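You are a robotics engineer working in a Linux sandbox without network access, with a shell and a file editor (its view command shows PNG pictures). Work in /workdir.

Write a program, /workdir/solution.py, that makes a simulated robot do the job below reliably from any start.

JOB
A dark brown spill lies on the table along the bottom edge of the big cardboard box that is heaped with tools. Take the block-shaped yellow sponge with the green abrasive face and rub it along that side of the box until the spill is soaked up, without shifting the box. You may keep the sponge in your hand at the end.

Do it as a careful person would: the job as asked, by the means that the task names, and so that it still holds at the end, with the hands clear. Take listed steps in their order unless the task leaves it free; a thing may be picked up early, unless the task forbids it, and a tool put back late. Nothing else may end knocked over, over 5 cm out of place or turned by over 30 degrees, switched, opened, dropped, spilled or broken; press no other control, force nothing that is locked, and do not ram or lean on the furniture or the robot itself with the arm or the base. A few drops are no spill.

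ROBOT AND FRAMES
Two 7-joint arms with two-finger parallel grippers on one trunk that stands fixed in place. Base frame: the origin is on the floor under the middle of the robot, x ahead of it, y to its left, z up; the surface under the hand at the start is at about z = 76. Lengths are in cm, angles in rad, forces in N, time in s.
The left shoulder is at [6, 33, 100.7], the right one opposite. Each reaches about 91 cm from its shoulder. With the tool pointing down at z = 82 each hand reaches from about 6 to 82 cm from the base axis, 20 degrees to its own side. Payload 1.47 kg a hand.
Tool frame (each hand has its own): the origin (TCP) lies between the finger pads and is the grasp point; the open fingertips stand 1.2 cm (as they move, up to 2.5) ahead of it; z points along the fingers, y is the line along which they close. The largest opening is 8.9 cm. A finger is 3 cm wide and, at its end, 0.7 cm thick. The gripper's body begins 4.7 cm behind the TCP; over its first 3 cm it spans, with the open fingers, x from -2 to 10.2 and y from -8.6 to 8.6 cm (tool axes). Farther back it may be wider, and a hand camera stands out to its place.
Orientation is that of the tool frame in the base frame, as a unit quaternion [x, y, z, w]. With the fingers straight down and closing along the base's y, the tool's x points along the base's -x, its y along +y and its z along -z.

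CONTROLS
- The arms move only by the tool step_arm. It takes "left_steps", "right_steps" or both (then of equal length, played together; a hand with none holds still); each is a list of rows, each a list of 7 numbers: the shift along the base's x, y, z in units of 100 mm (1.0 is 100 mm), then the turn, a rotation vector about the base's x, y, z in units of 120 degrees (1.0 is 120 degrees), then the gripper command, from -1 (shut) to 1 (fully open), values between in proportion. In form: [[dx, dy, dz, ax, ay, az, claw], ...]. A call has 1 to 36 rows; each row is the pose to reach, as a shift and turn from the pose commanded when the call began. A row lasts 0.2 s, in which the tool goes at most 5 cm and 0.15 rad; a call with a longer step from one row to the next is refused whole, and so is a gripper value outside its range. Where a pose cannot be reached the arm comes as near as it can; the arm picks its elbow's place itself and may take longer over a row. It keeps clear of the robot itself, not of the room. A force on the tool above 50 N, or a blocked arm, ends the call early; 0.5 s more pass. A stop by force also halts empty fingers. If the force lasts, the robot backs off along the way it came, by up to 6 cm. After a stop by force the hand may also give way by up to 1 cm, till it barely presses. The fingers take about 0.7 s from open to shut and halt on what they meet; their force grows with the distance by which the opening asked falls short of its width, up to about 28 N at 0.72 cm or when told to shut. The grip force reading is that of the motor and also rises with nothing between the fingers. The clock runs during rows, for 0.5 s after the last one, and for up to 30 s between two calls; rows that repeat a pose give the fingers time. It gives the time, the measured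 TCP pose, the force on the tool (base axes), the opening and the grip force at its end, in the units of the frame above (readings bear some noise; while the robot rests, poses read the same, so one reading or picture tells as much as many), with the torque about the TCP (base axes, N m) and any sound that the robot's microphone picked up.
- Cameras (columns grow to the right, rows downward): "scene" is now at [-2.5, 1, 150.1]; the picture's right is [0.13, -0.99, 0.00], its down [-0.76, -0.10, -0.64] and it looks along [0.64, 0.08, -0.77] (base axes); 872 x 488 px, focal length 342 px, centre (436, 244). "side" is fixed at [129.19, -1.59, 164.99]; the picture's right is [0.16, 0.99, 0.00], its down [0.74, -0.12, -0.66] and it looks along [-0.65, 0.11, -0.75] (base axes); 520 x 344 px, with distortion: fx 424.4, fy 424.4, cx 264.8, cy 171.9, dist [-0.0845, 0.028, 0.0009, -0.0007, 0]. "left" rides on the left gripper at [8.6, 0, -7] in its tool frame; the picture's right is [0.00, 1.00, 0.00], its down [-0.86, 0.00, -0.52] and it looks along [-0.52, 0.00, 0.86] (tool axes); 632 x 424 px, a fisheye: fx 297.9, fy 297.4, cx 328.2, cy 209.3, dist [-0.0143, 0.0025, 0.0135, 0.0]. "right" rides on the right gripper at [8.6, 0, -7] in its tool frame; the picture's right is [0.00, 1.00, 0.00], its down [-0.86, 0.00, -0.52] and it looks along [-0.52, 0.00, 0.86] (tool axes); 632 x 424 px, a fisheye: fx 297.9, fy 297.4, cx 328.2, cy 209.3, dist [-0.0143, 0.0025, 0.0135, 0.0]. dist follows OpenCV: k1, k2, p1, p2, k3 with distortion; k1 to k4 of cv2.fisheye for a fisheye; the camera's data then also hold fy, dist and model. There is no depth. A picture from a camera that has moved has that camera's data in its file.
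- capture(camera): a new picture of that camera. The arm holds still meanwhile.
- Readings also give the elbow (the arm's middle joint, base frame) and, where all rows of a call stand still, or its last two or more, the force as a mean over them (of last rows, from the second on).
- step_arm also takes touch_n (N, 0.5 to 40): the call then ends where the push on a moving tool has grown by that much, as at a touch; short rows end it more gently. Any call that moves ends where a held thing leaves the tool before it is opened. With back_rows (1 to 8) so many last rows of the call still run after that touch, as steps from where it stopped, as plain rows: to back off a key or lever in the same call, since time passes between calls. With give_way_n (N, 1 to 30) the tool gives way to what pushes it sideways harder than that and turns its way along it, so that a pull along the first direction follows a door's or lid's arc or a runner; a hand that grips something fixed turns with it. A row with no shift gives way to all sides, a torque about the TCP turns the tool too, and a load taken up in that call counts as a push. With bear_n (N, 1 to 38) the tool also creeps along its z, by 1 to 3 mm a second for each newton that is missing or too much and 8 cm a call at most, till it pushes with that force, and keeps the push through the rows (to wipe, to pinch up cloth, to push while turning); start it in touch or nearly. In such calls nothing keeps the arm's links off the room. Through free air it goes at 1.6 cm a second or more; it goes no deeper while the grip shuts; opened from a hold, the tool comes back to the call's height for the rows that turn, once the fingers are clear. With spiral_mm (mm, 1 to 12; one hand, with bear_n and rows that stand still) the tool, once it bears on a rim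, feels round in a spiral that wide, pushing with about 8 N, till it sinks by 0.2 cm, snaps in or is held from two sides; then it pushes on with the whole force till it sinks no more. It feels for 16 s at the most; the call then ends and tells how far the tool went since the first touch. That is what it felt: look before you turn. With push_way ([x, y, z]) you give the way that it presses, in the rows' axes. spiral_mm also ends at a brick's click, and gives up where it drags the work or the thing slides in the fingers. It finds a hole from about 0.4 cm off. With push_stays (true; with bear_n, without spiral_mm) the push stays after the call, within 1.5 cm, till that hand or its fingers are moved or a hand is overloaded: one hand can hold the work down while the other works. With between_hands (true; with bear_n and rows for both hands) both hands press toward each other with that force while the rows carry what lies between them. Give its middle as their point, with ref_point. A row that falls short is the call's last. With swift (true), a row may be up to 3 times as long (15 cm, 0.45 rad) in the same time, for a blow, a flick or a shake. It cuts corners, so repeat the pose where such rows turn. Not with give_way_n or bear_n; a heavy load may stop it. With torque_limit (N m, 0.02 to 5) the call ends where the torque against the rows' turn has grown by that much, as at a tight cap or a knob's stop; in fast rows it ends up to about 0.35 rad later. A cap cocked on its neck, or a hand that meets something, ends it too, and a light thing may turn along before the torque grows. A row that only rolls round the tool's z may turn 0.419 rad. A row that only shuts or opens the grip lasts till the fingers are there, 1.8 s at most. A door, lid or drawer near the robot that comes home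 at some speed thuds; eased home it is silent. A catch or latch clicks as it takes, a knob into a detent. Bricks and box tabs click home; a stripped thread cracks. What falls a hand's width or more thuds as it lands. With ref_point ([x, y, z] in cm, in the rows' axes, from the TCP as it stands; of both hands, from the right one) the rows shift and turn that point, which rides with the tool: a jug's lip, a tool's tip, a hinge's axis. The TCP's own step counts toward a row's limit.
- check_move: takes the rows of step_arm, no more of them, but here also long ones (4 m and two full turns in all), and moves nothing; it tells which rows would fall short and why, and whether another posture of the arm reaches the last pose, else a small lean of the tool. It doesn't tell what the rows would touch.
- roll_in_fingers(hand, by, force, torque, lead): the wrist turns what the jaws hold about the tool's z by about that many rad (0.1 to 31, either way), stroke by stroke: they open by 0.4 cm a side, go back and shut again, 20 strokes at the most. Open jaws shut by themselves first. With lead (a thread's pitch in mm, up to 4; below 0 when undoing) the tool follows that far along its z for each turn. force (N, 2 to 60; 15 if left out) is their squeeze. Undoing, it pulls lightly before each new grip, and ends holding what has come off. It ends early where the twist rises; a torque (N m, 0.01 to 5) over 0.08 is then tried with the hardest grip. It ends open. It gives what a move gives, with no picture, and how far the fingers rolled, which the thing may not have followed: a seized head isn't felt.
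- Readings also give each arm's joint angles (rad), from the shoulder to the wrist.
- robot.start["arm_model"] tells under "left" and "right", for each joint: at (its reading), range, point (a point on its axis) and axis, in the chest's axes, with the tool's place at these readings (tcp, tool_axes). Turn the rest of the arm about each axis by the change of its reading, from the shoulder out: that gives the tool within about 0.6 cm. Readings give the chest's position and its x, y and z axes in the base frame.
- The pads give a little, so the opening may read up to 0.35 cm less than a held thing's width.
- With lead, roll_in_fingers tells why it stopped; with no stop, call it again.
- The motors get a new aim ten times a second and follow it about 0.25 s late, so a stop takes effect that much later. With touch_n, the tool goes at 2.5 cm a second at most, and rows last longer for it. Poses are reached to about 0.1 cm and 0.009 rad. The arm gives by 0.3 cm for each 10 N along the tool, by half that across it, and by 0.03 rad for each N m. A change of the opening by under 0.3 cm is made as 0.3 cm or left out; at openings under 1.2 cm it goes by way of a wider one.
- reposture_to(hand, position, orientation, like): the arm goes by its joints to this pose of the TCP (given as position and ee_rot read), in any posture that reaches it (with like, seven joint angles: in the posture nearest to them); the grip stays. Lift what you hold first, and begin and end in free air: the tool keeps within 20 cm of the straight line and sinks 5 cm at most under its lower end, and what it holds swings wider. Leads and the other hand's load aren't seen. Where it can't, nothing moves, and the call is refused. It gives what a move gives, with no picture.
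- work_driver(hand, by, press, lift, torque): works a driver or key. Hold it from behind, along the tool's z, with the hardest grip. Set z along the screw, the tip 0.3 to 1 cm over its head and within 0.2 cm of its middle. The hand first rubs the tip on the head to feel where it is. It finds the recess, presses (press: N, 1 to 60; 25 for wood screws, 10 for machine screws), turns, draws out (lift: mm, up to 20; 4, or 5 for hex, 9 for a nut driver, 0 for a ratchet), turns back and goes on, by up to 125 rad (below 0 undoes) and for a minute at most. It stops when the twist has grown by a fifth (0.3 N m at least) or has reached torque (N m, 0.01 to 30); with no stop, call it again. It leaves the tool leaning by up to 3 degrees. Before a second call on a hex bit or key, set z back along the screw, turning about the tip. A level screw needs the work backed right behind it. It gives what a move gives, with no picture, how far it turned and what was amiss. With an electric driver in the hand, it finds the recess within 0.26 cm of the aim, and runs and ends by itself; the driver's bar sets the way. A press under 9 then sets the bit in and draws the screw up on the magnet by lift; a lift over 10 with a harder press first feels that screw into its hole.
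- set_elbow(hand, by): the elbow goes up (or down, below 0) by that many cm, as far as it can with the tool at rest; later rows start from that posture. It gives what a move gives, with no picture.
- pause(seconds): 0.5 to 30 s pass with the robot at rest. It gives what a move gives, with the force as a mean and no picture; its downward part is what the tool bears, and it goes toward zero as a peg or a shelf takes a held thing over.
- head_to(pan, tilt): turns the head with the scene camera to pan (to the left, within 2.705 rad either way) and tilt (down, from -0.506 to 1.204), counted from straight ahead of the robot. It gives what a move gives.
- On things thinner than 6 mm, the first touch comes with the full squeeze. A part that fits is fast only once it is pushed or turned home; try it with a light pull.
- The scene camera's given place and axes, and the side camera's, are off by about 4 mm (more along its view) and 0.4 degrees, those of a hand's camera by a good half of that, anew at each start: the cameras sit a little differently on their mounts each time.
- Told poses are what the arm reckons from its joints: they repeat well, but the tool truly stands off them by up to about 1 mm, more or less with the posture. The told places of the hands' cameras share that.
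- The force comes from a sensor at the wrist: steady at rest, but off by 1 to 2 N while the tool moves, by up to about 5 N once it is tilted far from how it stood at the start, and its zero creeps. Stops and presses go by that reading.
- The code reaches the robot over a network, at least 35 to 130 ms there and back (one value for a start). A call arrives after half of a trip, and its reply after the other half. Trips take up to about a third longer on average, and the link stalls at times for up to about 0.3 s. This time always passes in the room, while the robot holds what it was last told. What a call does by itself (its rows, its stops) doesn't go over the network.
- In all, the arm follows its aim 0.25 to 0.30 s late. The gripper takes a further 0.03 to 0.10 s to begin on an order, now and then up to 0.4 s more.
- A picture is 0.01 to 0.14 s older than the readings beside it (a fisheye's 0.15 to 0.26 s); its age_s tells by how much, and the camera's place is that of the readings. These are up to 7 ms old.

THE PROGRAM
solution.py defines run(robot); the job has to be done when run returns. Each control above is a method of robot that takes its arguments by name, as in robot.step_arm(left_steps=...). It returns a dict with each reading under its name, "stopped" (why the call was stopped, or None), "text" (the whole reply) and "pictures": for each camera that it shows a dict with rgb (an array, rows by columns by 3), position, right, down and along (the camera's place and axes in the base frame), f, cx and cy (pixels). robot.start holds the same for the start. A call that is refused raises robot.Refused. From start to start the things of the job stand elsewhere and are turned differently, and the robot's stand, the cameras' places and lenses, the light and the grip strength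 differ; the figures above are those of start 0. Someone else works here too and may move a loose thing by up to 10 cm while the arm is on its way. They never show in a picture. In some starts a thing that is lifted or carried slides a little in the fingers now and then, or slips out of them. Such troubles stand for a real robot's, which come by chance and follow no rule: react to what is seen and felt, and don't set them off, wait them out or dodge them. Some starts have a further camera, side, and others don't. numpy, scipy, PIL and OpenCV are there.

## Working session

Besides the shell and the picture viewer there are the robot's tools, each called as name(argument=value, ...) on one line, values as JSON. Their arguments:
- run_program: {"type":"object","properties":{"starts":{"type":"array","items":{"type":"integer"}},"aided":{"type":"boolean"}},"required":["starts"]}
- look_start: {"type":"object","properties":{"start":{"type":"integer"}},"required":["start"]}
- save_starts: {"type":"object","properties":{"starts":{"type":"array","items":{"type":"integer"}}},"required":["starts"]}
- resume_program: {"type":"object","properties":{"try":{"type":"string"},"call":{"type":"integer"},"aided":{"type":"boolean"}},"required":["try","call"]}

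Start 0 reads:
clock: 0.0
left_position: [44.67, 12.02, 106.03]
left_ee_rot: [0.0, 1.0, 0.0, 0.0]
left_force: [0.0, 0.0, 0.0]
left_torque: [0.0, 0.0, 0.0]
left_opening: 8.89
left_grip_force: 0.1
left_joint angles: [0.719, -0.138, -0.206, 1.92, -0.028, 1.356, -2.621]
left_elbow: [7.5, 33.1, 130.41]
right_position: [47.8, -30.7, 101.44]
right_ee_rot: [0.0, 1.0, 0.0, 0.0]
right_force: [0.0, 0.0, 0.0]
right_torque: [0.0, 0.0, 0.0]
right_opening: 8.89
right_grip_force: 0.1
right_joint angles: [1.253, -0.431, -1.028, 2.098, -0.38, 1.297, -2.765]
right_elbow: [7.2, -43.71, 128.5]
chest position: [-0.01, -0.01, 100.69]
chest axes: [[1.0, -0.0002, 0.0], [0.0002, 1.0, 0.0], [0.0, 0.0, 1.0]]
head pan, tilt: [0.127, 0.874]
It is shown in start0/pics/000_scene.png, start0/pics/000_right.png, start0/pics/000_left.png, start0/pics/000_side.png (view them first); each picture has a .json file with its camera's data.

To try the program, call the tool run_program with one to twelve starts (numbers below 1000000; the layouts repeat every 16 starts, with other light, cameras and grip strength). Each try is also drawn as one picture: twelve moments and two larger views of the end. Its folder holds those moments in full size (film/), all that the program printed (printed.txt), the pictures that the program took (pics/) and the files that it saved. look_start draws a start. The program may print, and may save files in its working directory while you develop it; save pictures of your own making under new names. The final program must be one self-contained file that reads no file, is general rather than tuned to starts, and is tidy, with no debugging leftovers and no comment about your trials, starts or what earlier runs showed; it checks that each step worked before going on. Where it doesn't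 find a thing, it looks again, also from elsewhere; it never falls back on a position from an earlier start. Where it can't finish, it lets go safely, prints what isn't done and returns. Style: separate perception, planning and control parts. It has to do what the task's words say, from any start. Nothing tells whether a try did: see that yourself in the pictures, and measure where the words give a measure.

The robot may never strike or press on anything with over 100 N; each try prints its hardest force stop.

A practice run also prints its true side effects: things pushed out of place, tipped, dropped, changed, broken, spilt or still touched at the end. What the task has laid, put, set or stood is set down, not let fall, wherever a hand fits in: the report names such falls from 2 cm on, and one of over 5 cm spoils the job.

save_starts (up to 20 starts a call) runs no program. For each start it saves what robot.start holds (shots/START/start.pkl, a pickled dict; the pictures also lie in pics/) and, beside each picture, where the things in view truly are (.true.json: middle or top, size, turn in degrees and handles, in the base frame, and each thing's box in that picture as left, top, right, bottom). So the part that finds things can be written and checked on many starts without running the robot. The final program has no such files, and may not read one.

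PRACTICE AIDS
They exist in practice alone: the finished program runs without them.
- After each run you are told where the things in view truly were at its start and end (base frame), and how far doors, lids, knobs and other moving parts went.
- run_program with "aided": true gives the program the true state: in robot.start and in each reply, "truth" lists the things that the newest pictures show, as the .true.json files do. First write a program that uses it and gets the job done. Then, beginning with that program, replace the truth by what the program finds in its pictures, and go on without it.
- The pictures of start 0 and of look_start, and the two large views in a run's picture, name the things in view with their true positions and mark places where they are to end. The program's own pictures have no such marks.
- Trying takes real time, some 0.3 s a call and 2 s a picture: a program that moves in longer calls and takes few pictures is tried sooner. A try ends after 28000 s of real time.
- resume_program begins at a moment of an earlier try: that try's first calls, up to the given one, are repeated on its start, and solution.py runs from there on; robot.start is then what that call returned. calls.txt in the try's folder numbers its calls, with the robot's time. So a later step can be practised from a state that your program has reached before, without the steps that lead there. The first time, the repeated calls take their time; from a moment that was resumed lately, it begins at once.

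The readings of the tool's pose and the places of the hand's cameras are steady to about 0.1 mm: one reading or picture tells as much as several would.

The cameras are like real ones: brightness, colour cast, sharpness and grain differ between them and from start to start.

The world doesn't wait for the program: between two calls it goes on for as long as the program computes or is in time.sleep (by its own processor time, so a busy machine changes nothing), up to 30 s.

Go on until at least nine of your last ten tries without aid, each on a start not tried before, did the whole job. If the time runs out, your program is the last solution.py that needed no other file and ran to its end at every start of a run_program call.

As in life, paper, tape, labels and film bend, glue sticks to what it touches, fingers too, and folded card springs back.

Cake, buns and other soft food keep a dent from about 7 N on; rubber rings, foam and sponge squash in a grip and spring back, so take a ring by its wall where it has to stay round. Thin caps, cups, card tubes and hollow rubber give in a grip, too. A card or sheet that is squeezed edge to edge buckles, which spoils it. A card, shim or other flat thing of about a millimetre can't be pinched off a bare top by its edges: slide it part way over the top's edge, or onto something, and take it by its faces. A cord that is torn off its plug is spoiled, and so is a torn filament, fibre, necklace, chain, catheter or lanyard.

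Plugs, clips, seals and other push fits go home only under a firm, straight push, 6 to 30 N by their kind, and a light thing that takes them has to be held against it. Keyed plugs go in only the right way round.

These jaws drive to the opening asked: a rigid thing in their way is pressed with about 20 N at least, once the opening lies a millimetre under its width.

```bash
cd /workdir; ls -laR . | head -50; cat start0/pics/*.json; nproc; free -g; python3 -c "import cv2, scipy, numpy, sys; print(cv2.__version__, scipy.__version__, numpy.__version__, sys.version)"
```

```text
.:
total 16
drwxr-xr-x  4 agent agent 4096 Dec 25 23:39 .
drwxr-xr-x 22 root  root  4096 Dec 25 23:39 ..
drwxr-xr-x  2 agent agent 4096 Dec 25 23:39 pics
drwxr-xr-x  3 agent agent 4096 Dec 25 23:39 start0

./pics:
total 8
drwxr-xr-x 2 agent agent 4096 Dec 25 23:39 .
drwxr-xr-x 4 agent agent 4096 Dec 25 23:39 ..

./start0:
total 12
drwxr-xr-x 3 agent agent 4096 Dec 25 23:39 .
drwxr-xr-x 4 agent agent 4096 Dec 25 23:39 ..
drwxr-xr-x 2 agent agent 4096 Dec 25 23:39 pics

./start0/pics:
total 1684
drwxr-xr-x 2 agent agent   4096 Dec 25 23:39 .
drwxr-xr-x 3 agent agent   4096 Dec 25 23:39 ..
-rw-r--r-- 1 agent agent    266 Jan  1  1970 000_left.json
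-rw-r--r-- 1 agent agent 404849 Jan  1  1970 000_left.png
-rw-r--r-- 1 agent agent    265 Jan  1  1970 000_right.json
-rw-r--r-- 1 agent agent 393736 Jan  1  1970 000_right.png
-rw-r--r-- 1 agent agent    192 Jan  1  1970 000_scene.json
-rw-r--r-- 1 agent agent 616606 Jan  1  1970 000_scene.png
-rw-r--r-- 1 agent agent    273 Jan  1  1970 000_side.json
-rw-r--r-- 1 agent agent 278440 Jan  1  1970 000_side.png
{"position": [36.09, 12.03, 113.06], "right": [0.0018, 1.0, -0.0019], "down": [0.856, -0.0006, 0.5169], "along": [0.5169, -0.0025, -0.856], "f": 297.9, "cx": 328.2, "cy": 209.3, "fy": 297.4, "dist": [-0.0143, 0.0025, 0.0135, 0.0], "model": "fisheye", "age_s": 0.206}{"position": [39.34, -30.83, 108.41], "right": [0.0016, 1.0, -0.0016], "down": [0.856, -0.0005, 0.517], "along": [0.517, -0.0022, -0.856], "f": 297.9, "cx": 328.2, "cy": 209.3, "fy": 297.4, "dist": [-0.0143, 0.0025, 0.0135, 0.0], "model": "fisheye", "age_s": 0.228}{"position": [-2.5, 1.0, 150.1], "right": [0.1275, -0.9918, 0.0], "down": [-0.7609, -0.0978, -0.6415], "along": [0.6363, 0.0818, -0.7671], "f": 342.4, "cx": 436.0, "cy": 244.0, "age_s": 0.028}{"position": [129.19, -1.59, 164.99], "right": [0.164, 0.9865, 0.0], "down": [0.7442, -0.1238, -0.6563], "along": [-0.6474, 0.1077, -0.7545], "f": 424.4, "cx": 264.8, "cy": 171.9, "fy": 424.4, "dist": [-0.0845, 0.028, 0.0009, -0.0007, 0], "model": "radial", "age_s": 0.023}2
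               total        used        free      shared  buff/cache   available
Mem:               3           0           3           0           0           3
Swap:              0           0           0
4.12.0 1.16.1 2.3.5 3.13.15 (main, Aug  5 2026, 12:25:43) [GCC 15.3.0]
```

View /workdir/start0/pics/000_scene.png

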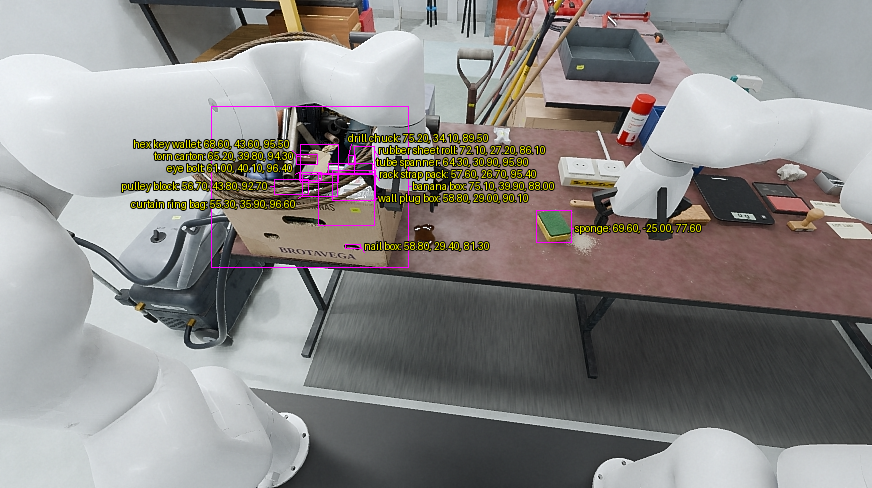

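View /workdir/start0/pics/000_right.png

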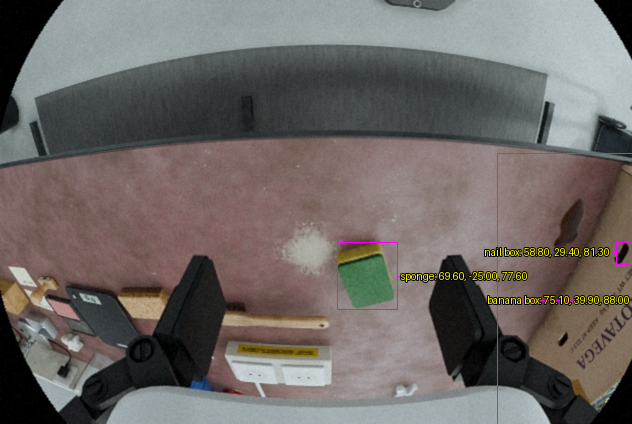

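View /workdir/start0/pics/000_left.png

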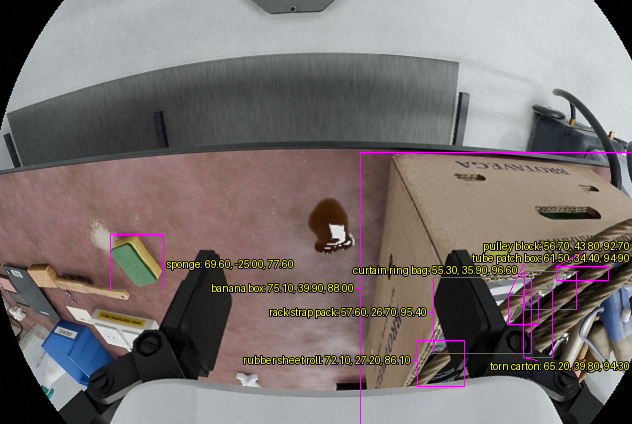

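View /workdir/start0/pics/000_side.png

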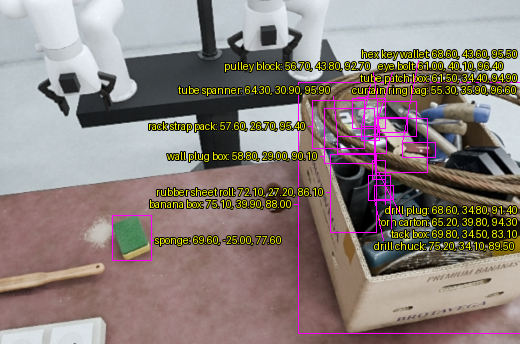

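save_starts(starts=[0,1,2,3,4,5,6,7,8,9,10,11,12,13,14,15])

```text
shots/0: start.pkl, pics/000_scene.true.json, pics/000_right.true.json, pics/000_left.true.json, pics/000_side.true.json
shots/1: start.pkl, pics/000_scene.true.json, pics/000_right.true.json, pics/000_left.true.json, pics/000_side.true.json
shots/2: start.pkl, pics/000_scene.true.json, pics/000_right.true.json, pics/000_left.true.json, pics/000_side.true.json
shots/3: start.pkl, pics/000_scene.true.json, pics/000_right.true.json, pics/000_left.true.json, pics/000_side.true.json
shots/4: start.pkl, pics/000_scene.true.json, pics/000_right.true.json, pics/000_left.true.json, pics/000_side.true.json
shots/5: start.pkl, pics/000_scene.true.json, pics/000_right.true.json, pics/000_left.true.json, pics/000_side.true.json
shots/6: start.pkl, pics/000_scene.true.json, pics/000_right.true.json, pics/000_left.true.json, pics/000_side.true.json
shots/7: start.pkl, pics/000_scene.true.json, pics/000_right.true.json, pics/000_left.true.json, pics/000_side.true.json
shots/8: start.pkl, pics/000_scene.true.json, pics/000_right.true.json, pics/000_left.true.json, pics/000_side.true.json
shots/9: start.pkl, pics/000_scene.true.json, pics/000_right.true.json, pics/000_left.true.json, pics/000_side.true.json
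shots/10: start.pkl, pics/000_scene.true.json, pics/000_right.true.json, pics/000_left.true.json, pics/000_side.true.json
shots/11: start.pkl, pics/000_scene.true.json, pics/000_right.true.json, pics/000_left.true.json, pics/000_side.true.json
shots/12: start.pkl, pics/000_scene.true.json, pics/000_right.true.json, pics/000_left.true.json, pics/000_side.true.json
shots/13: start.pkl, pics/000_scene.true.json, pics/000_right.true.json, pics/000_left.true.json, pics/000_side.true.json
shots/14: start.pkl, pics/000_scene.true.json, pics/000_right.true.json, pics/000_left.true.json, pics/000_side.true.json
shots/15: start.pkl, pics/000_scene.true.json, pics/000_right.true.json, pics/000_left.true.json, pics/000_side.true.json
```

```bash
cd /workdir; ls shots/0 shots/0/pics; cat shots/0/pics/000_scene.true.json | head -c 3000; echo; python3 -c "
import pickle
s=pickle.load(open('shots/0/start.pkl','rb'))
for k,v in s.items():
    if k=='pictures':
        for c,p in v.items(): print(c,{a:(b.shape if hasattr(b,'shape') else b) for a,b in p.items()})
    else: print(k,repr(v)[:3000])
"
```

```text
shots/0:
pics
start.pkl

shots/0/pics:
000_left.json
000_left.png
000_left.true.json
000_right.json
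000_right.png
000_right.true.json
000_scene.json
000_scene.png
000_scene.true.json
000_side.json
000_side.png
000_side.true.json
{"time_s": 0.0, "things": [{"name": "sponge", "centre": [69.6, -25.0, 77.6], "corners": [[74.8, -26.4, 77.7], [72.9, -20.7, 76.3], [64.4, -23.6, 76.3], [66.3, -29.3, 76.3]], "top_z": 79.2, "box": [536, 210, 571, 242]}, {"name": "banana box", "centre": [75.1, 39.9, 88.0], "size": [39.2, 50.4, 24.0], "yaw": -90.0, "tilt": 0, "foot_top_z": [76.0, 100.0], "box": [211, 106, 408, 267]}, {"name": "rack strap pack", "centre": [57.6, 26.7, 95.4], "size": [11.0, 12.3, 2.4], "yaw": -90.0, "tilt": 0, "foot_top_z": [94.2, 96.6], "box": [332, 170, 375, 200]}, {"name": "wall plug box", "centre": [58.8, 29.0, 90.1], "size": [14.0, 15.6, 8.2], "yaw": -89.0, "tilt": 0, "foot_top_z": [86.0, 94.2], "box": [318, 173, 374, 225]}, {"name": "curtain ring bag", "centre": [55.3, 35.9, 96.6], "size": [8.3, 8.8, 4.7], "yaw": -91.0, "tilt": 4, "foot_top_z": [93.9, 99.2], "box": [302, 174, 337, 196]}, {"name": "tube spanner", "centre": [64.3, 30.9, 95.9], "size": [11.2, 4.7, 3.2], "yaw": -88.0, "tilt": 12, "foot_top_z": [93.9, 98.0], "box": [328, 163, 372, 174]}, {"name": "tube patch box", "centre": [61.5, 34.4, 94.9], "size": [3.8, 3.9, 1.4], "yaw": -92.0, "tilt": 0, "foot_top_z": [94.2, 95.6]}, {"name": "nail box", "centre": [58.8, 29.4, 81.3], "size": [13.7, 15.9, 9.3], "yaw": -89.0, "tilt": 0, "foot_top_z": [76.7, 86.0], "box": [345, 244, 360, 248]}, {"name": "eye bolt", "centre": [61.0, 40.1, 96.4], "size": [7.7, 4.0, 1.8], "yaw": -82.0, "tilt": 21, "foot_top_z": [94.0, 98.8], "box": [299, 172, 321, 180]}, {"name": "pulley block", "centre": [56.7, 43.8, 92.7], "size": [8.6, 9.7, 6.8], "yaw": -90.0, "tilt": 0, "foot_top_z": [89.3, 96.0], "box": [274, 179, 308, 194]}, {"name":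 "drill plug", "centre": [68.6, 34.8, 91.4], "size": [3.4, 3.6, 4.1], "yaw": -100.0, "tilt": 177, "foot_top_z": [89.3, 93.6]}, {"name": "rubber sheet roll", "centre": [72.1, 27.2, 86.1], "size": [9.8, 10.5, 18.9], "yaw": -86.0, "tilt": 0, "foot_top_z": [76.7, 95.6], "box": [354, 146, 374, 173]}, {"name": "torn carton", "centre": [65.2, 39.8, 94.3], "size": [7.6, 10.2, 8.6], "yaw": -87.0, "tilt": 9, "foot_top_z": [89.3, 99.4], "box": [300, 144, 338, 182]}, {"name": "tack box", "centre": [69.8, 34.5, 83.1], "size": [4.7, 5.9, 12.6], "yaw": -89.0, "tilt": 3, "foot_top_z": [76.7, 89.6]}, {"name": "hex key wallet", "centre": [68.6, 43.6, 95.5], "size": [7.1, 3.0, 1.1], "yaw": -98.0, "tilt": 9, "foot_top_z": [94.4, 96.6], "box": [296, 154, 317, 164]}, {"name": "drill chuck", "centre": [75.2, 34.1, 89.5], "moves": "turns", "axis": [-0.93, 0.04, -0.38], "pivot": [77.5, 34.0, 90.4], "now": 0.0, "shut_open": [0.0, 360.0], "box": [348, 155, 355, 164]}]}
stopped None
text 'clock: 0.0\nleft_position: [44.67, 12.02, 106.03]\nleft_ee_rot: [0.0, 1.0, 0.0, 0.0]\nleft_force: [0.0, 0.0, 0.0]\nleft_torque: [0.0, 0.0, 0.0]\nleft_opening: 8.89\nleft_grip_force: 0.1\nleft_joint angles: [0.719, -0.138, -0.206, 1.92, -0.028, 1.356, -2.621]\nleft_elbow: [7.5, 33.1, 130.41]\nright_position: [47.8, -30.7, 101.44]\nright_ee_rot: [0.0, 1.0, 0.0, 0.0]\nright_force: [0.0, 0.0, 0.0]\nright_torque: [0.0, 0.0, 0.0]\nright_opening: 8.89\nright_grip_force: 0.1\nright_joint angles: [1.253, -0.431, -1.028, 2.098, -0.38, 1.297, -2.765]\nright_elbow: [7.2, -43.71, 128.5]\nchest position: [-0.01, -0.01, 100.69]\nchest axes: [[1.0, -0.0002, 0.0], [0.0002, 1.0, 0.0], [0.0, 0.0, 1.0]]\nhead pan, tilt: [0.127, 0.874]'
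clock 0.0
left_position [44.67, 12.02, 106.03]
left_ee_rot [0.0, 1.0, 0.0, 0.0]
left_force [0.0, 0.0, 0.0]
left_torque [0.0, 0.0, 0.0]
left_opening 8.89
left_grip_force 0.1
left_joint angles [0.719, -0.138, -0.206, 1.92, -0.028, 1.356, -2.621]
left_elbow [7.5, 33.1, 130.41]
right_position [47.8, -30.7, 101.44]
right_ee_rot [0.0, 1.0, 0.0, 0.0]
right_force [0.0, 0.0, 0.0]
right_torque [0.0, 0.0, 0.0]
right_opening 8.89
right_grip_force 0.1
right_joint angles [1.253, -0.431, -1.028, 2.098, -0.38, 1.297, -2.765]
right_elbow [7.2, -43.71, 128.5]
chest position [-0.01, -0.01, 100.69]
chest axes [[1.0, -0.0002, 0.0], [0.0002, 1.0, 0.0], [0.0, 0.0, 1.0]]
head pan, tilt [0.127, 0.874]
scene {'position': (3,), 'right': (3,), 'down': (3,), 'along': (3,), 'f': 342.4, 'cx': 436.0, 'cy': 244.0, 'age_s': 0.028, 'rgb': (488, 872, 3)}
right {'position': (3,), 'right': (3,), 'down': (3,), 'along': (3,), 'f': 297.9, 'cx': 328.2, 'cy': 209.3, 'fy': 297.4, 'dist': (4,), 'model': 'fisheye', 'age_s': 0.228, 'rgb': (424, 632, 3)}
left {'position': (3,), 'right': (3,), 'down': (3,), 'along': (3,), 'f': 297.9, 'cx': 328.2, 'cy': 209.3, 'fy': 297.4, 'dist': (4,), 'model': 'fisheye', 'age_s': 0.206, 'rgb': (424, 632, 3)}
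side {'position': (3,), 'right': (3,), 'down': (3,), 'along': (3,), 'f': 424.4, 'cx': 264.8, 'cy': 171.9, 'fy': 424.4, 'dist': (5,), 'model': 'radial', 'age_s': 0.023, 'rgb': (344, 520, 3)}
arm_model {'left': {'at': [0.71977, -0.13718, -0.20682, 1.91969, -0.0288, 1.35577, -2.62079], 'range': [[-3.05433, 3.05433], [-2.02458, 2.05949], [-3.05433, 3.05433], [-0.05236, 3.15905], [-3.05433, 3.05433], [-1.65806, 3.10669], [-3.05433, 3.05433]], 'point': [[6.0, 33.0, 0.0], [6.0, 33.0, 0.0], [2.99, 35.64, 29.03], [7.53, 33.09, 29.73], [38.09, 15.81, 30.0], [38.09, 15.81, 30.0], [44.69, 12.02, 20.31]], 'axis': [[0.0, 0.0, -1.0], [0.6592, 0.752, 0.0], [0.1028, -0.0901, -0.9906], [0.4923, 0.87, -0.0281], [-0.8474, 0.4864, 0.213], [0.4978, 0.8673, 0.0], [-0.0003, 0.0002, 1.0]], 'slides': [False, False, False, False, False, False, False], 'tcp': [44.69, 12.02, 5.33], 'tool_axes': [[-1.0, 0.0003, -0.0003], [0.0003, 1.0, -0.0002], [0.0003, -0.0002, -1.0]]}, 'right': {'at': [1.25367, -0.43075, -1.02782, 2.09789, -0.38048, 1.29643, -2.76443], 'range': [[-3.05433, 3.05433], [-2.02458, 2.05949], [-3.05433, 3.05433], [-0.05236, 3.15905], [-3.05433, 3.05433], [-1.65806, 3.10669], [-3.05433, 3.05433]], 'point': [[6.0, -33.0, 0.0], [6.0, -33.0, 0.0], [2.18, -44.62, 26.62], [7.22, -43.68, 27.76], [40.75, -33.51, 25.42], [40.75, -33.51, 25.42], [47.82, -30.71, 15.72]], 'axis': [[0.0, 0.0, 1.0], [-0.9501, 0.3119, 0.0], [-0.1302, -0.3967, 0.9087], [-0.2482, 0.9003, 0.3575], [0.8952, 0.3542, -0.2706], [-0.368, 0.9298, -0.0001], [0.0003, 0.0, -1.0]], 'slides': [False, False, False, False, False, False, False], 'tcp': [47.83, -30.71, 0.74], 'tool_axes': [[-1.0, 0.0003, -0.0003], [0.0002, 1.0, 0.0], [0.0003, 0.0, -1.0]]}}
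```

```bash
cd /workdir; cat > /tmp/summ.py <<'E'
import pickle,json,glob,sys,os
for i in sorted(int(x) for x in os.listdir('shots')):
    s=pickle.load(open(f'shots/{i}/start.pkl','rb'))
    T={}
    for f in glob.glob(f'shots/{i}/pics/*.true.json'):
        d=json.load(open(f))
        d=d if isinstance(d,list) else d.get('things',d)
        for t in d:
            T[t['name']]=t
    print(i, s['left_position'], s['right_position'], s['chest position'], s['head pan, tilt'], list(s['pictures']))
    for n in T:
        if 'sponge' in n or 'banana' in n or 'spill' in n:
            print('    ',{k:v for k,v in T[n].items() if k!='box'})
    print('      others', [n for n in T if not ('sponge' in n or 'banana' in n)])
E
python3 /tmp/summ.py
```

```text
0 [44.67, 12.02, 106.03] [47.8, -30.7, 101.44] [-0.01, -0.01, 100.69] [0.127, 0.874] ['scene', 'right', 'left', 'side']
     {'name': 'sponge', 'centre': [69.6, -25.0, 77.6], 'corners': [[74.8, -26.4, 77.7], [72.9, -20.7, 76.3], [64.4, -23.6, 76.3], [66.3, -29.3, 76.3]], 'top_z': 79.2}
     {'name': 'banana box', 'centre': [75.1, 39.9, 88.0], 'size': [39.2, 50.4, 24.0], 'yaw': -90.0, 'tilt': 0, 'foot_top_z': [76.0, 100.0]}
      others ['rack strap pack', 'wall plug box', 'curtain ring bag', 'tube spanner', 'tube patch box', 'nail box', 'eye bolt', 'pulley block', 'drill plug', 'rubber sheet roll', 'torn carton', 'tack box', 'hex key wallet', 'drill chuck']
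1 [36.96, 12.96, 107.76] [47.35, -29.32, 98.25] [-0.01, 0.0, 100.69] [0.075, 0.724] ['scene', 'right', 'left', 'side']
     {'name': 'sponge', 'centre': [83.0, -23.2, 77.6], 'corners': [[88.3, -24.0, 76.3], [85.7, -18.6, 77.7], [77.7, -22.5, 78.9], [80.2, -27.9, 77.7]], 'top_z': 79.2}
     {'name': 'banana box', 'centre': [75.1, 34.9, 88.0], 'size': [39.2, 50.4, 24.0], 'yaw': -90.0, 'tilt': 0, 'foot_top_z': [76.0, 100.0]}
      others ['rack strap pack', 'curtain ring bag', 'wall plug box', 'tube patch box', 'tube spanner', 'eye bolt', 'pulley block', 'nail box', 'torn carton', 'drill plug', 'sander start button', 'rubber sheet roll', 'staple box', 'hex key wallet']
2 [38.22, 8.61, 107.33] [43.8, -26.48, 107.15] [-0.01, 0.0, 100.72] [0.316, 0.792] ['scene', 'right', 'left', 'side']
     {'name': 'sponge', 'centre': [58.7, -32.0, 77.6], 'corners': [[62.9, -28.7, 78.9], [57.2, -26.8, 76.3], [54.5, -35.3, 76.3], [60.1, -37.2, 76.3]], 'top_z': 79.2}
     {'name': 'banana box', 'centre': [70.1, 39.9, 88.0], 'size': [39.2, 50.4, 24.0], 'yaw': -90.0, 'tilt': 0, 'foot_top_z': [76.0, 100.0]}
      others ['rack strap pack', 'wall plug box', 'curtain ring bag', 'tube spanner', 'tube patch box', 'nail box', 'eye bolt', 'rubber sheet roll', 'drill plug', 'pulley block', 'torn carton', 'tack box', 'drill chuck', 'hex key wallet']
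3 [43.14, 16.72, 105.13] [55.77, -26.93, 99.07] [0.0, 0.0, 100.69] [0.34, 0.805] ['scene', 'right', 'left', 'side']
     {'name': 'sponge', 'centre': [59.8, -15.1, 77.6], 'corners': [[65.2, -14.6, 78.9], [61.4, -10.0, 76.3], [54.4, -15.6, 76.3], [58.2, -20.3, 76.3]], 'top_z': 79.2}
     {'name': 'banana box', 'centre': [70.1, 44.9, 88.0], 'size': [39.2, 50.4, 24.0], 'yaw': -90.0, 'tilt': 0, 'foot_top_z': [76.0, 100.0]}
      others ['rack strap pack', 'wall plug box', 'curtain ring bag', 'tube spanner', 'tube patch box', 'wire brush', 'nail box', 'eye bolt', 'rubber sheet roll', 'drill plug', 'pulley block', 'torn carton', 'tack box', 'hex key wallet']
4 [42.63, 17.92, 101.52] [41.51, -20.55, 103.99] [-0.01, -0.02, 100.7] [0.319, 0.908] ['scene', 'right', 'left', 'side']
     {'name': 'sponge', 'centre': [80.9, -18.1, 77.6], 'corners': [[86.2, -16.9, 76.3], [77.8, -13.7, 78.9], [75.6, -19.3, 76.3], [84.0, -22.5, 76.3]], 'top_z': 79.2}
     {'name': 'banana box', 'centre': [70.1, 39.9, 88.0], 'size': [39.2, 50.4, 24.0], 'yaw': -90.0, 'tilt': 0, 'foot_top_z': [76.0, 100.0]}
      others ['rack strap pack', 'wall plug box', 'curtain ring bag', 'tube patch box', 'tube spanner', 'nail box', 'eye bolt', 'pulley block', 'rubber sheet roll', 'torn carton', 'tack box', 'staple box', 'hex key wallet', 'drill chuck']
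5 [44.51, 12.8, 105.17] [41.83, -19.75, 105.98] [-0.0, 0.01, 100.71] [0.213, 1.037] ['scene', 'right', 'left', 'side']
     {'name': 'sponge', 'centre': [53.5, -26.2, 77.6], 'corners': [[58.6, -27.8, 76.3], [56.9, -22.1, 77.7], [48.3, -24.6, 78.9], [50.1, -30.4, 77.7]], 'top_z': 79.2}
     {'name': 'banana box', 'centre': [75.1, 44.9, 88.0], 'size': [39.2, 50.4, 24.0], 'yaw': -90.0, 'tilt': 0, 'foot_top_z': [76.0, 100.0]}
      others ['rack strap pack', 'wall plug box', 'curtain ring bag', 'tube spanner', 'tube patch box', 'nail box', 'eye bolt', 'rubber sheet roll', 'pulley block', 'torn carton', 'tack box', 'drill chuck', 'staple box', 'hex key wallet']
6 [41.22, 21.1, 107.81] [44.85, -11.44, 97.49] [0.02, 0.03, 100.69] [0.241, 0.958] ['scene', 'right', 'left', 'side']
     {'name': 'sponge', 'centre': [81.5, -1.7, 77.6], 'corners': [[86.1, -4.5, 78.9], [85.9, 1.4, 76.3], [76.9, 1.1, 76.3], [77.1, -4.9, 77.7]], 'top_z': 79.2}
     {'name': 'banana box', 'centre': [75.1, 39.9, 88.0], 'size': [39.2, 50.4, 24.0], 'yaw': -90.0, 'tilt': 0, 'foot_top_z': [76.0, 100.0]}
      others ['rack strap pack', 'curtain ring bag', 'wall plug box', 'tube patch box', 'tube spanner', 'eye bolt', 'pulley block', 'nail box', 'torn carton', 'drill plug', 'sander start button', 'hex key wallet', 'rubber sheet roll', 'staple box']
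7 [40.04, 23.23, 103.8] [50.87, -17.76, 96.83] [-0.01, -0.01, 100.7] [0.342, 0.691] ['scene', 'right', 'left', 'side']
     {'name': 'sponge', 'centre': [76.1, -3.8, 77.6], 'corners': [[81.4, -4.5, 76.3], [78.8, 0.8, 77.7], [70.8, -3.1, 78.9], [73.4, -8.5, 76.3]], 'top_z': 79.2}
     {'name': 'banana box', 'centre': [75.1, 39.9, 88.0], 'size': [39.2, 50.4, 24.0], 'yaw': -90.0, 'tilt': 0, 'foot_top_z': [76.0, 100.0]}
      others ['rack strap pack', 'curtain ring bag', 'wall plug box', 'tube patch box', 'tube spanner', 'eye bolt', 'pulley block', 'nail box', 'torn carton', 'sander start button', 'drill plug', 'staple box', 'hex key wallet', 'rubber sheet roll']
8 [43.13, 16.57, 103.72] [43.69, -15.37, 99.08] [-0.0, 0.01, 100.69] [0.309, 0.806] ['scene', 'right', 'left', 'side']
     {'name': 'sponge', 'centre': [55.0, -10.6, 77.6], 'corners': [[59.0, -7.1, 77.7], [53.3, -5.5, 76.3], [51.0, -14.2, 76.3], [56.7, -15.7, 76.3]], 'top_z': 79.2}
     {'name': 'banana box', 'centre': [75.1, 39.9, 88.0], 'size': [39.2, 50.4, 24.0], 'yaw': -90.0, 'tilt': 0, 'foot_top_z': [76.0, 100.0]}
      others ['rack strap pack', 'curtain ring bag', 'wall plug box', 'tube patch box', 'tube spanner', 'nail box', 'eye bolt', 'pulley block', 'drill plug', 'torn carton', 'rubber sheet roll', 'sander start button', 'staple box', 'hex key wallet']
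9 [44.09, 14.03, 99.56] [42.28, -19.0, 103.93] [-0.01, 0.0, 100.69] [0.154, 0.672] ['scene', 'right', 'left', 'side']
     {'name': 'sponge', 'centre': [78.8, -13.1, 77.6], 'corners': [[84.0, -11.7, 76.3], [79.4, -7.8, 76.3], [73.6, -14.5, 77.7], [78.2, -18.5, 76.3]], 'top_z': 79.2}
     {'name': 'banana box', 'centre': [80.1, 34.9, 88.0], 'size': [39.2, 50.4, 24.0], 'yaw': -90.0, 'tilt': 0, 'foot_top_z': [76.0, 100.0]}
      others ['rack strap pack', 'curtain ring bag', 'wall plug box', 'tube patch box', 'nail box', 'tube spanner', 'eye bolt', 'pulley block', 'drill plug', 'torn carton', 'rubber sheet roll', 'staple box', 'tack box', 'hex key wallet']
10 [48.29, 8.72, 101.84] [45.02, -26.42, 102.2] [0.01, 0.0, 100.71] [-0.271, 0.859] ['scene', 'right', 'left', 'side']
     {'name': 'sponge', 'centre': [60.2, -27.7, 77.6], 'corners': [[65.5, -28.4, 78.9], [62.9, -23.0, 76.3], [54.8, -27.0, 76.3], [57.5, -32.4, 76.3]], 'top_z': 79.2}
     {'name': 'banana box', 'centre': [80.1, 39.9, 88.0], 'size': [39.2, 50.4, 24.0], 'yaw': -90.0, 'tilt': 0, 'foot_top_z': [76.0, 100.0]}
      others ['rack strap pack', 'wall plug box', 'curtain ring bag', 'tube spanner', 'tube patch box', 'nail box', 'eye bolt', 'rubber sheet roll', 'pulley block', 'torn carton', 'staple box', 'hex key wallet', 'sander start button']
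11 [43.87, 14.79, 99.65] [42.2, -18.84, 106.25] [0.01, -0.01, 100.7] [0.452, 0.831] ['scene', 'right', 'left', 'side']
     {'name': 'sponge', 'centre': [74.4, -16.5, 77.6], 'corners': [[79.5, -14.8, 76.3], [70.8, -12.5, 76.3], [69.3, -18.3, 76.3], [78.0, -20.6, 77.7]], 'top_z': 79.2}
     {'name': 'banana box', 'centre': [75.1, 34.9, 88.0], 'size': [39.2, 50.4, 24.0], 'yaw': -90.0, 'tilt': 0, 'foot_top_z': [76.0, 100.0]}
      others ['rack strap pack', 'wall plug box', 'curtain ring bag', 'tube patch box', 'tube spanner', 'nail box', 'eye bolt', 'pulley block', 'drill plug', 'torn carton', 'rubber sheet roll', 'staple box', 'sander start button', 'hex key wallet']
12 [41.44, 20.64, 107.09] [42.56, -18.06, 101.65] [-0.01, -0.0, 100.7] [0.682, 0.953] ['scene', 'right', 'left', 'side']
     {'name': 'sponge', 'centre': [54.7, -2.7, 77.6], 'corners': [[59.9, -4.1, 77.7], [54.0, 2.6, 78.9], [49.5, -1.3, 76.3], [55.4, -8.1, 76.3]], 'top_z': 79.2}
     {'name': 'banana box', 'centre': [70.1, 39.9, 88.0], 'size': [39.2, 50.4, 24.0], 'yaw': -90.0, 'tilt': 0, 'foot_top_z': [76.0, 100.0]}
      others ['rack strap pack', 'curtain ring bag', 'wall plug box', 'tube patch box', 'tube spanner', 'eye bolt', 'pulley block', 'nail box', 'drill plug', 'torn carton', 'sander start button', 'rubber sheet roll', 'hex key wallet', 'staple box']
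13 [42.6, 18.21, 105.63] [41.2, -21.06, 105.69] [0.0, -0.01, 100.7] [0.29, 0.824] ['scene', 'right', 'left', 'side']
     {'name': 'sponge', 'centre': [76.4, -19.0, 77.6], 'corners': [[81.8, -19.1, 76.3], [74.5, -14.0, 77.7], [71.0, -18.9, 76.3], [78.4, -24.0, 76.3]], 'top_z': 79.2}
     {'name': 'banana box', 'centre': [75.1, 39.9, 88.0], 'size': [39.2, 50.4, 24.0], 'yaw': -90.0, 'tilt': 0, 'foot_top_z': [76.0, 100.0]}
      others ['rack strap pack', 'curtain ring bag', 'wall plug box', 'tube patch box', 'tube spanner', 'eye bolt', 'nail box', 'pulley block', 'drill plug', 'torn carton', 'rubber sheet roll', 'sander start button', 'hex key wallet', 'staple box']
14 [44.47, 12.84, 100.42] [40.22, -22.77, 104.23] [-0.0, -0.01, 100.72] [0.346, 0.831] ['scene', 'right', 'left', 'side']
     {'name': 'sponge', 'centre': [53.0, -31.8, 77.6], 'corners': [[57.8, -29.4, 78.9], [52.7, -26.4, 76.3], [48.2, -34.2, 76.3], [53.3, -37.2, 76.3]], 'top_z': 79.2}
     {'name': 'banana box', 'centre': [70.1, 44.9, 88.0], 'size': [39.2, 50.4, 24.0], 'yaw': -90.0, 'tilt': 0, 'foot_top_z': [76.0, 100.0]}
      others ['rack strap pack', 'wall plug box', 'tube spanner', 'curtain ring bag', 'tube patch box', 'nail box', 'rubber sheet roll', 'drill plug', 'eye bolt', 'torn carton', 'pulley block', 'tack box', 'drill chuck', 'staple box']
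15 [37.31, 11.79, 107.13] [44.61, -24.22, 100.93] [0.0, -0.0, 100.7] [0.429, 0.634] ['scene', 'right', 'left', 'side']
     {'name': 'sponge', 'centre': [71.7, -21.5, 77.6], 'corners': [[77.1, -21.7, 76.3], [74.0, -16.6, 76.3], [66.3, -21.3, 77.7], [69.4, -26.4, 76.3]], 'top_z': 79.2}
     {'name': 'banana box', 'centre': [80.1, 34.9, 88.0], 'size': [39.2, 50.4, 24.0], 'yaw': -90.0, 'tilt': 0, 'foot_top_z': [76.0, 100.0]}
      others ['rack strap pack', 'curtain ring bag', 'wall plug box', 'tube patch box', 'tube spanner', 'eye bolt', 'pulley block', 'nail box', 'torn carton', 'sander start button']
```

```bash
cd /workdir; mkdir -p dev; cat > dev/mont.py <<'E'
import pickle,sys,cv2,numpy as np
cam=sys.argv[1]; ids=[int(x) for x in sys.argv[3:]]; out=sys.argv[2]
ims=[]
for i in ids:
    s=pickle.load(open(f'shots/{i}/start.pkl','rb'))
    im=s['pictures'][cam]['rgb'][:,:,::-1].copy()
    cv2.putText(im,str(i),(5,25),0,0.9,(0,255,255),2)
    ims.append(im)
n=2 if cam=='scene' else 3
H=max(i.shape[0] for i in ims); W=max(i.shape[1] for i in ims)
rows=(len(ims)+n-1)//n
M=np.zeros((rows*H,n*W,3),np.uint8)
for k,im in enumerate(ims):
    M[k//n*H:k//n*H+im.shape[0],k%n*W:k%n*W+im.shape[1]]=im
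cv2.imwrite(out,M)
E
python3 dev/mont.py scene dev/m1.png 0 1 2 3 4 5 6 7; python3 dev/mont.py scene dev/m2.png 8 9 10 11 12 13 14 15;python3 dev/mont.py left dev/m3.png 0 1 2 3 4 5 6 7 8; python3 dev/mont.py left dev/m4.png 9 10 11 12 13 14 15
```

```text
(no output)
```

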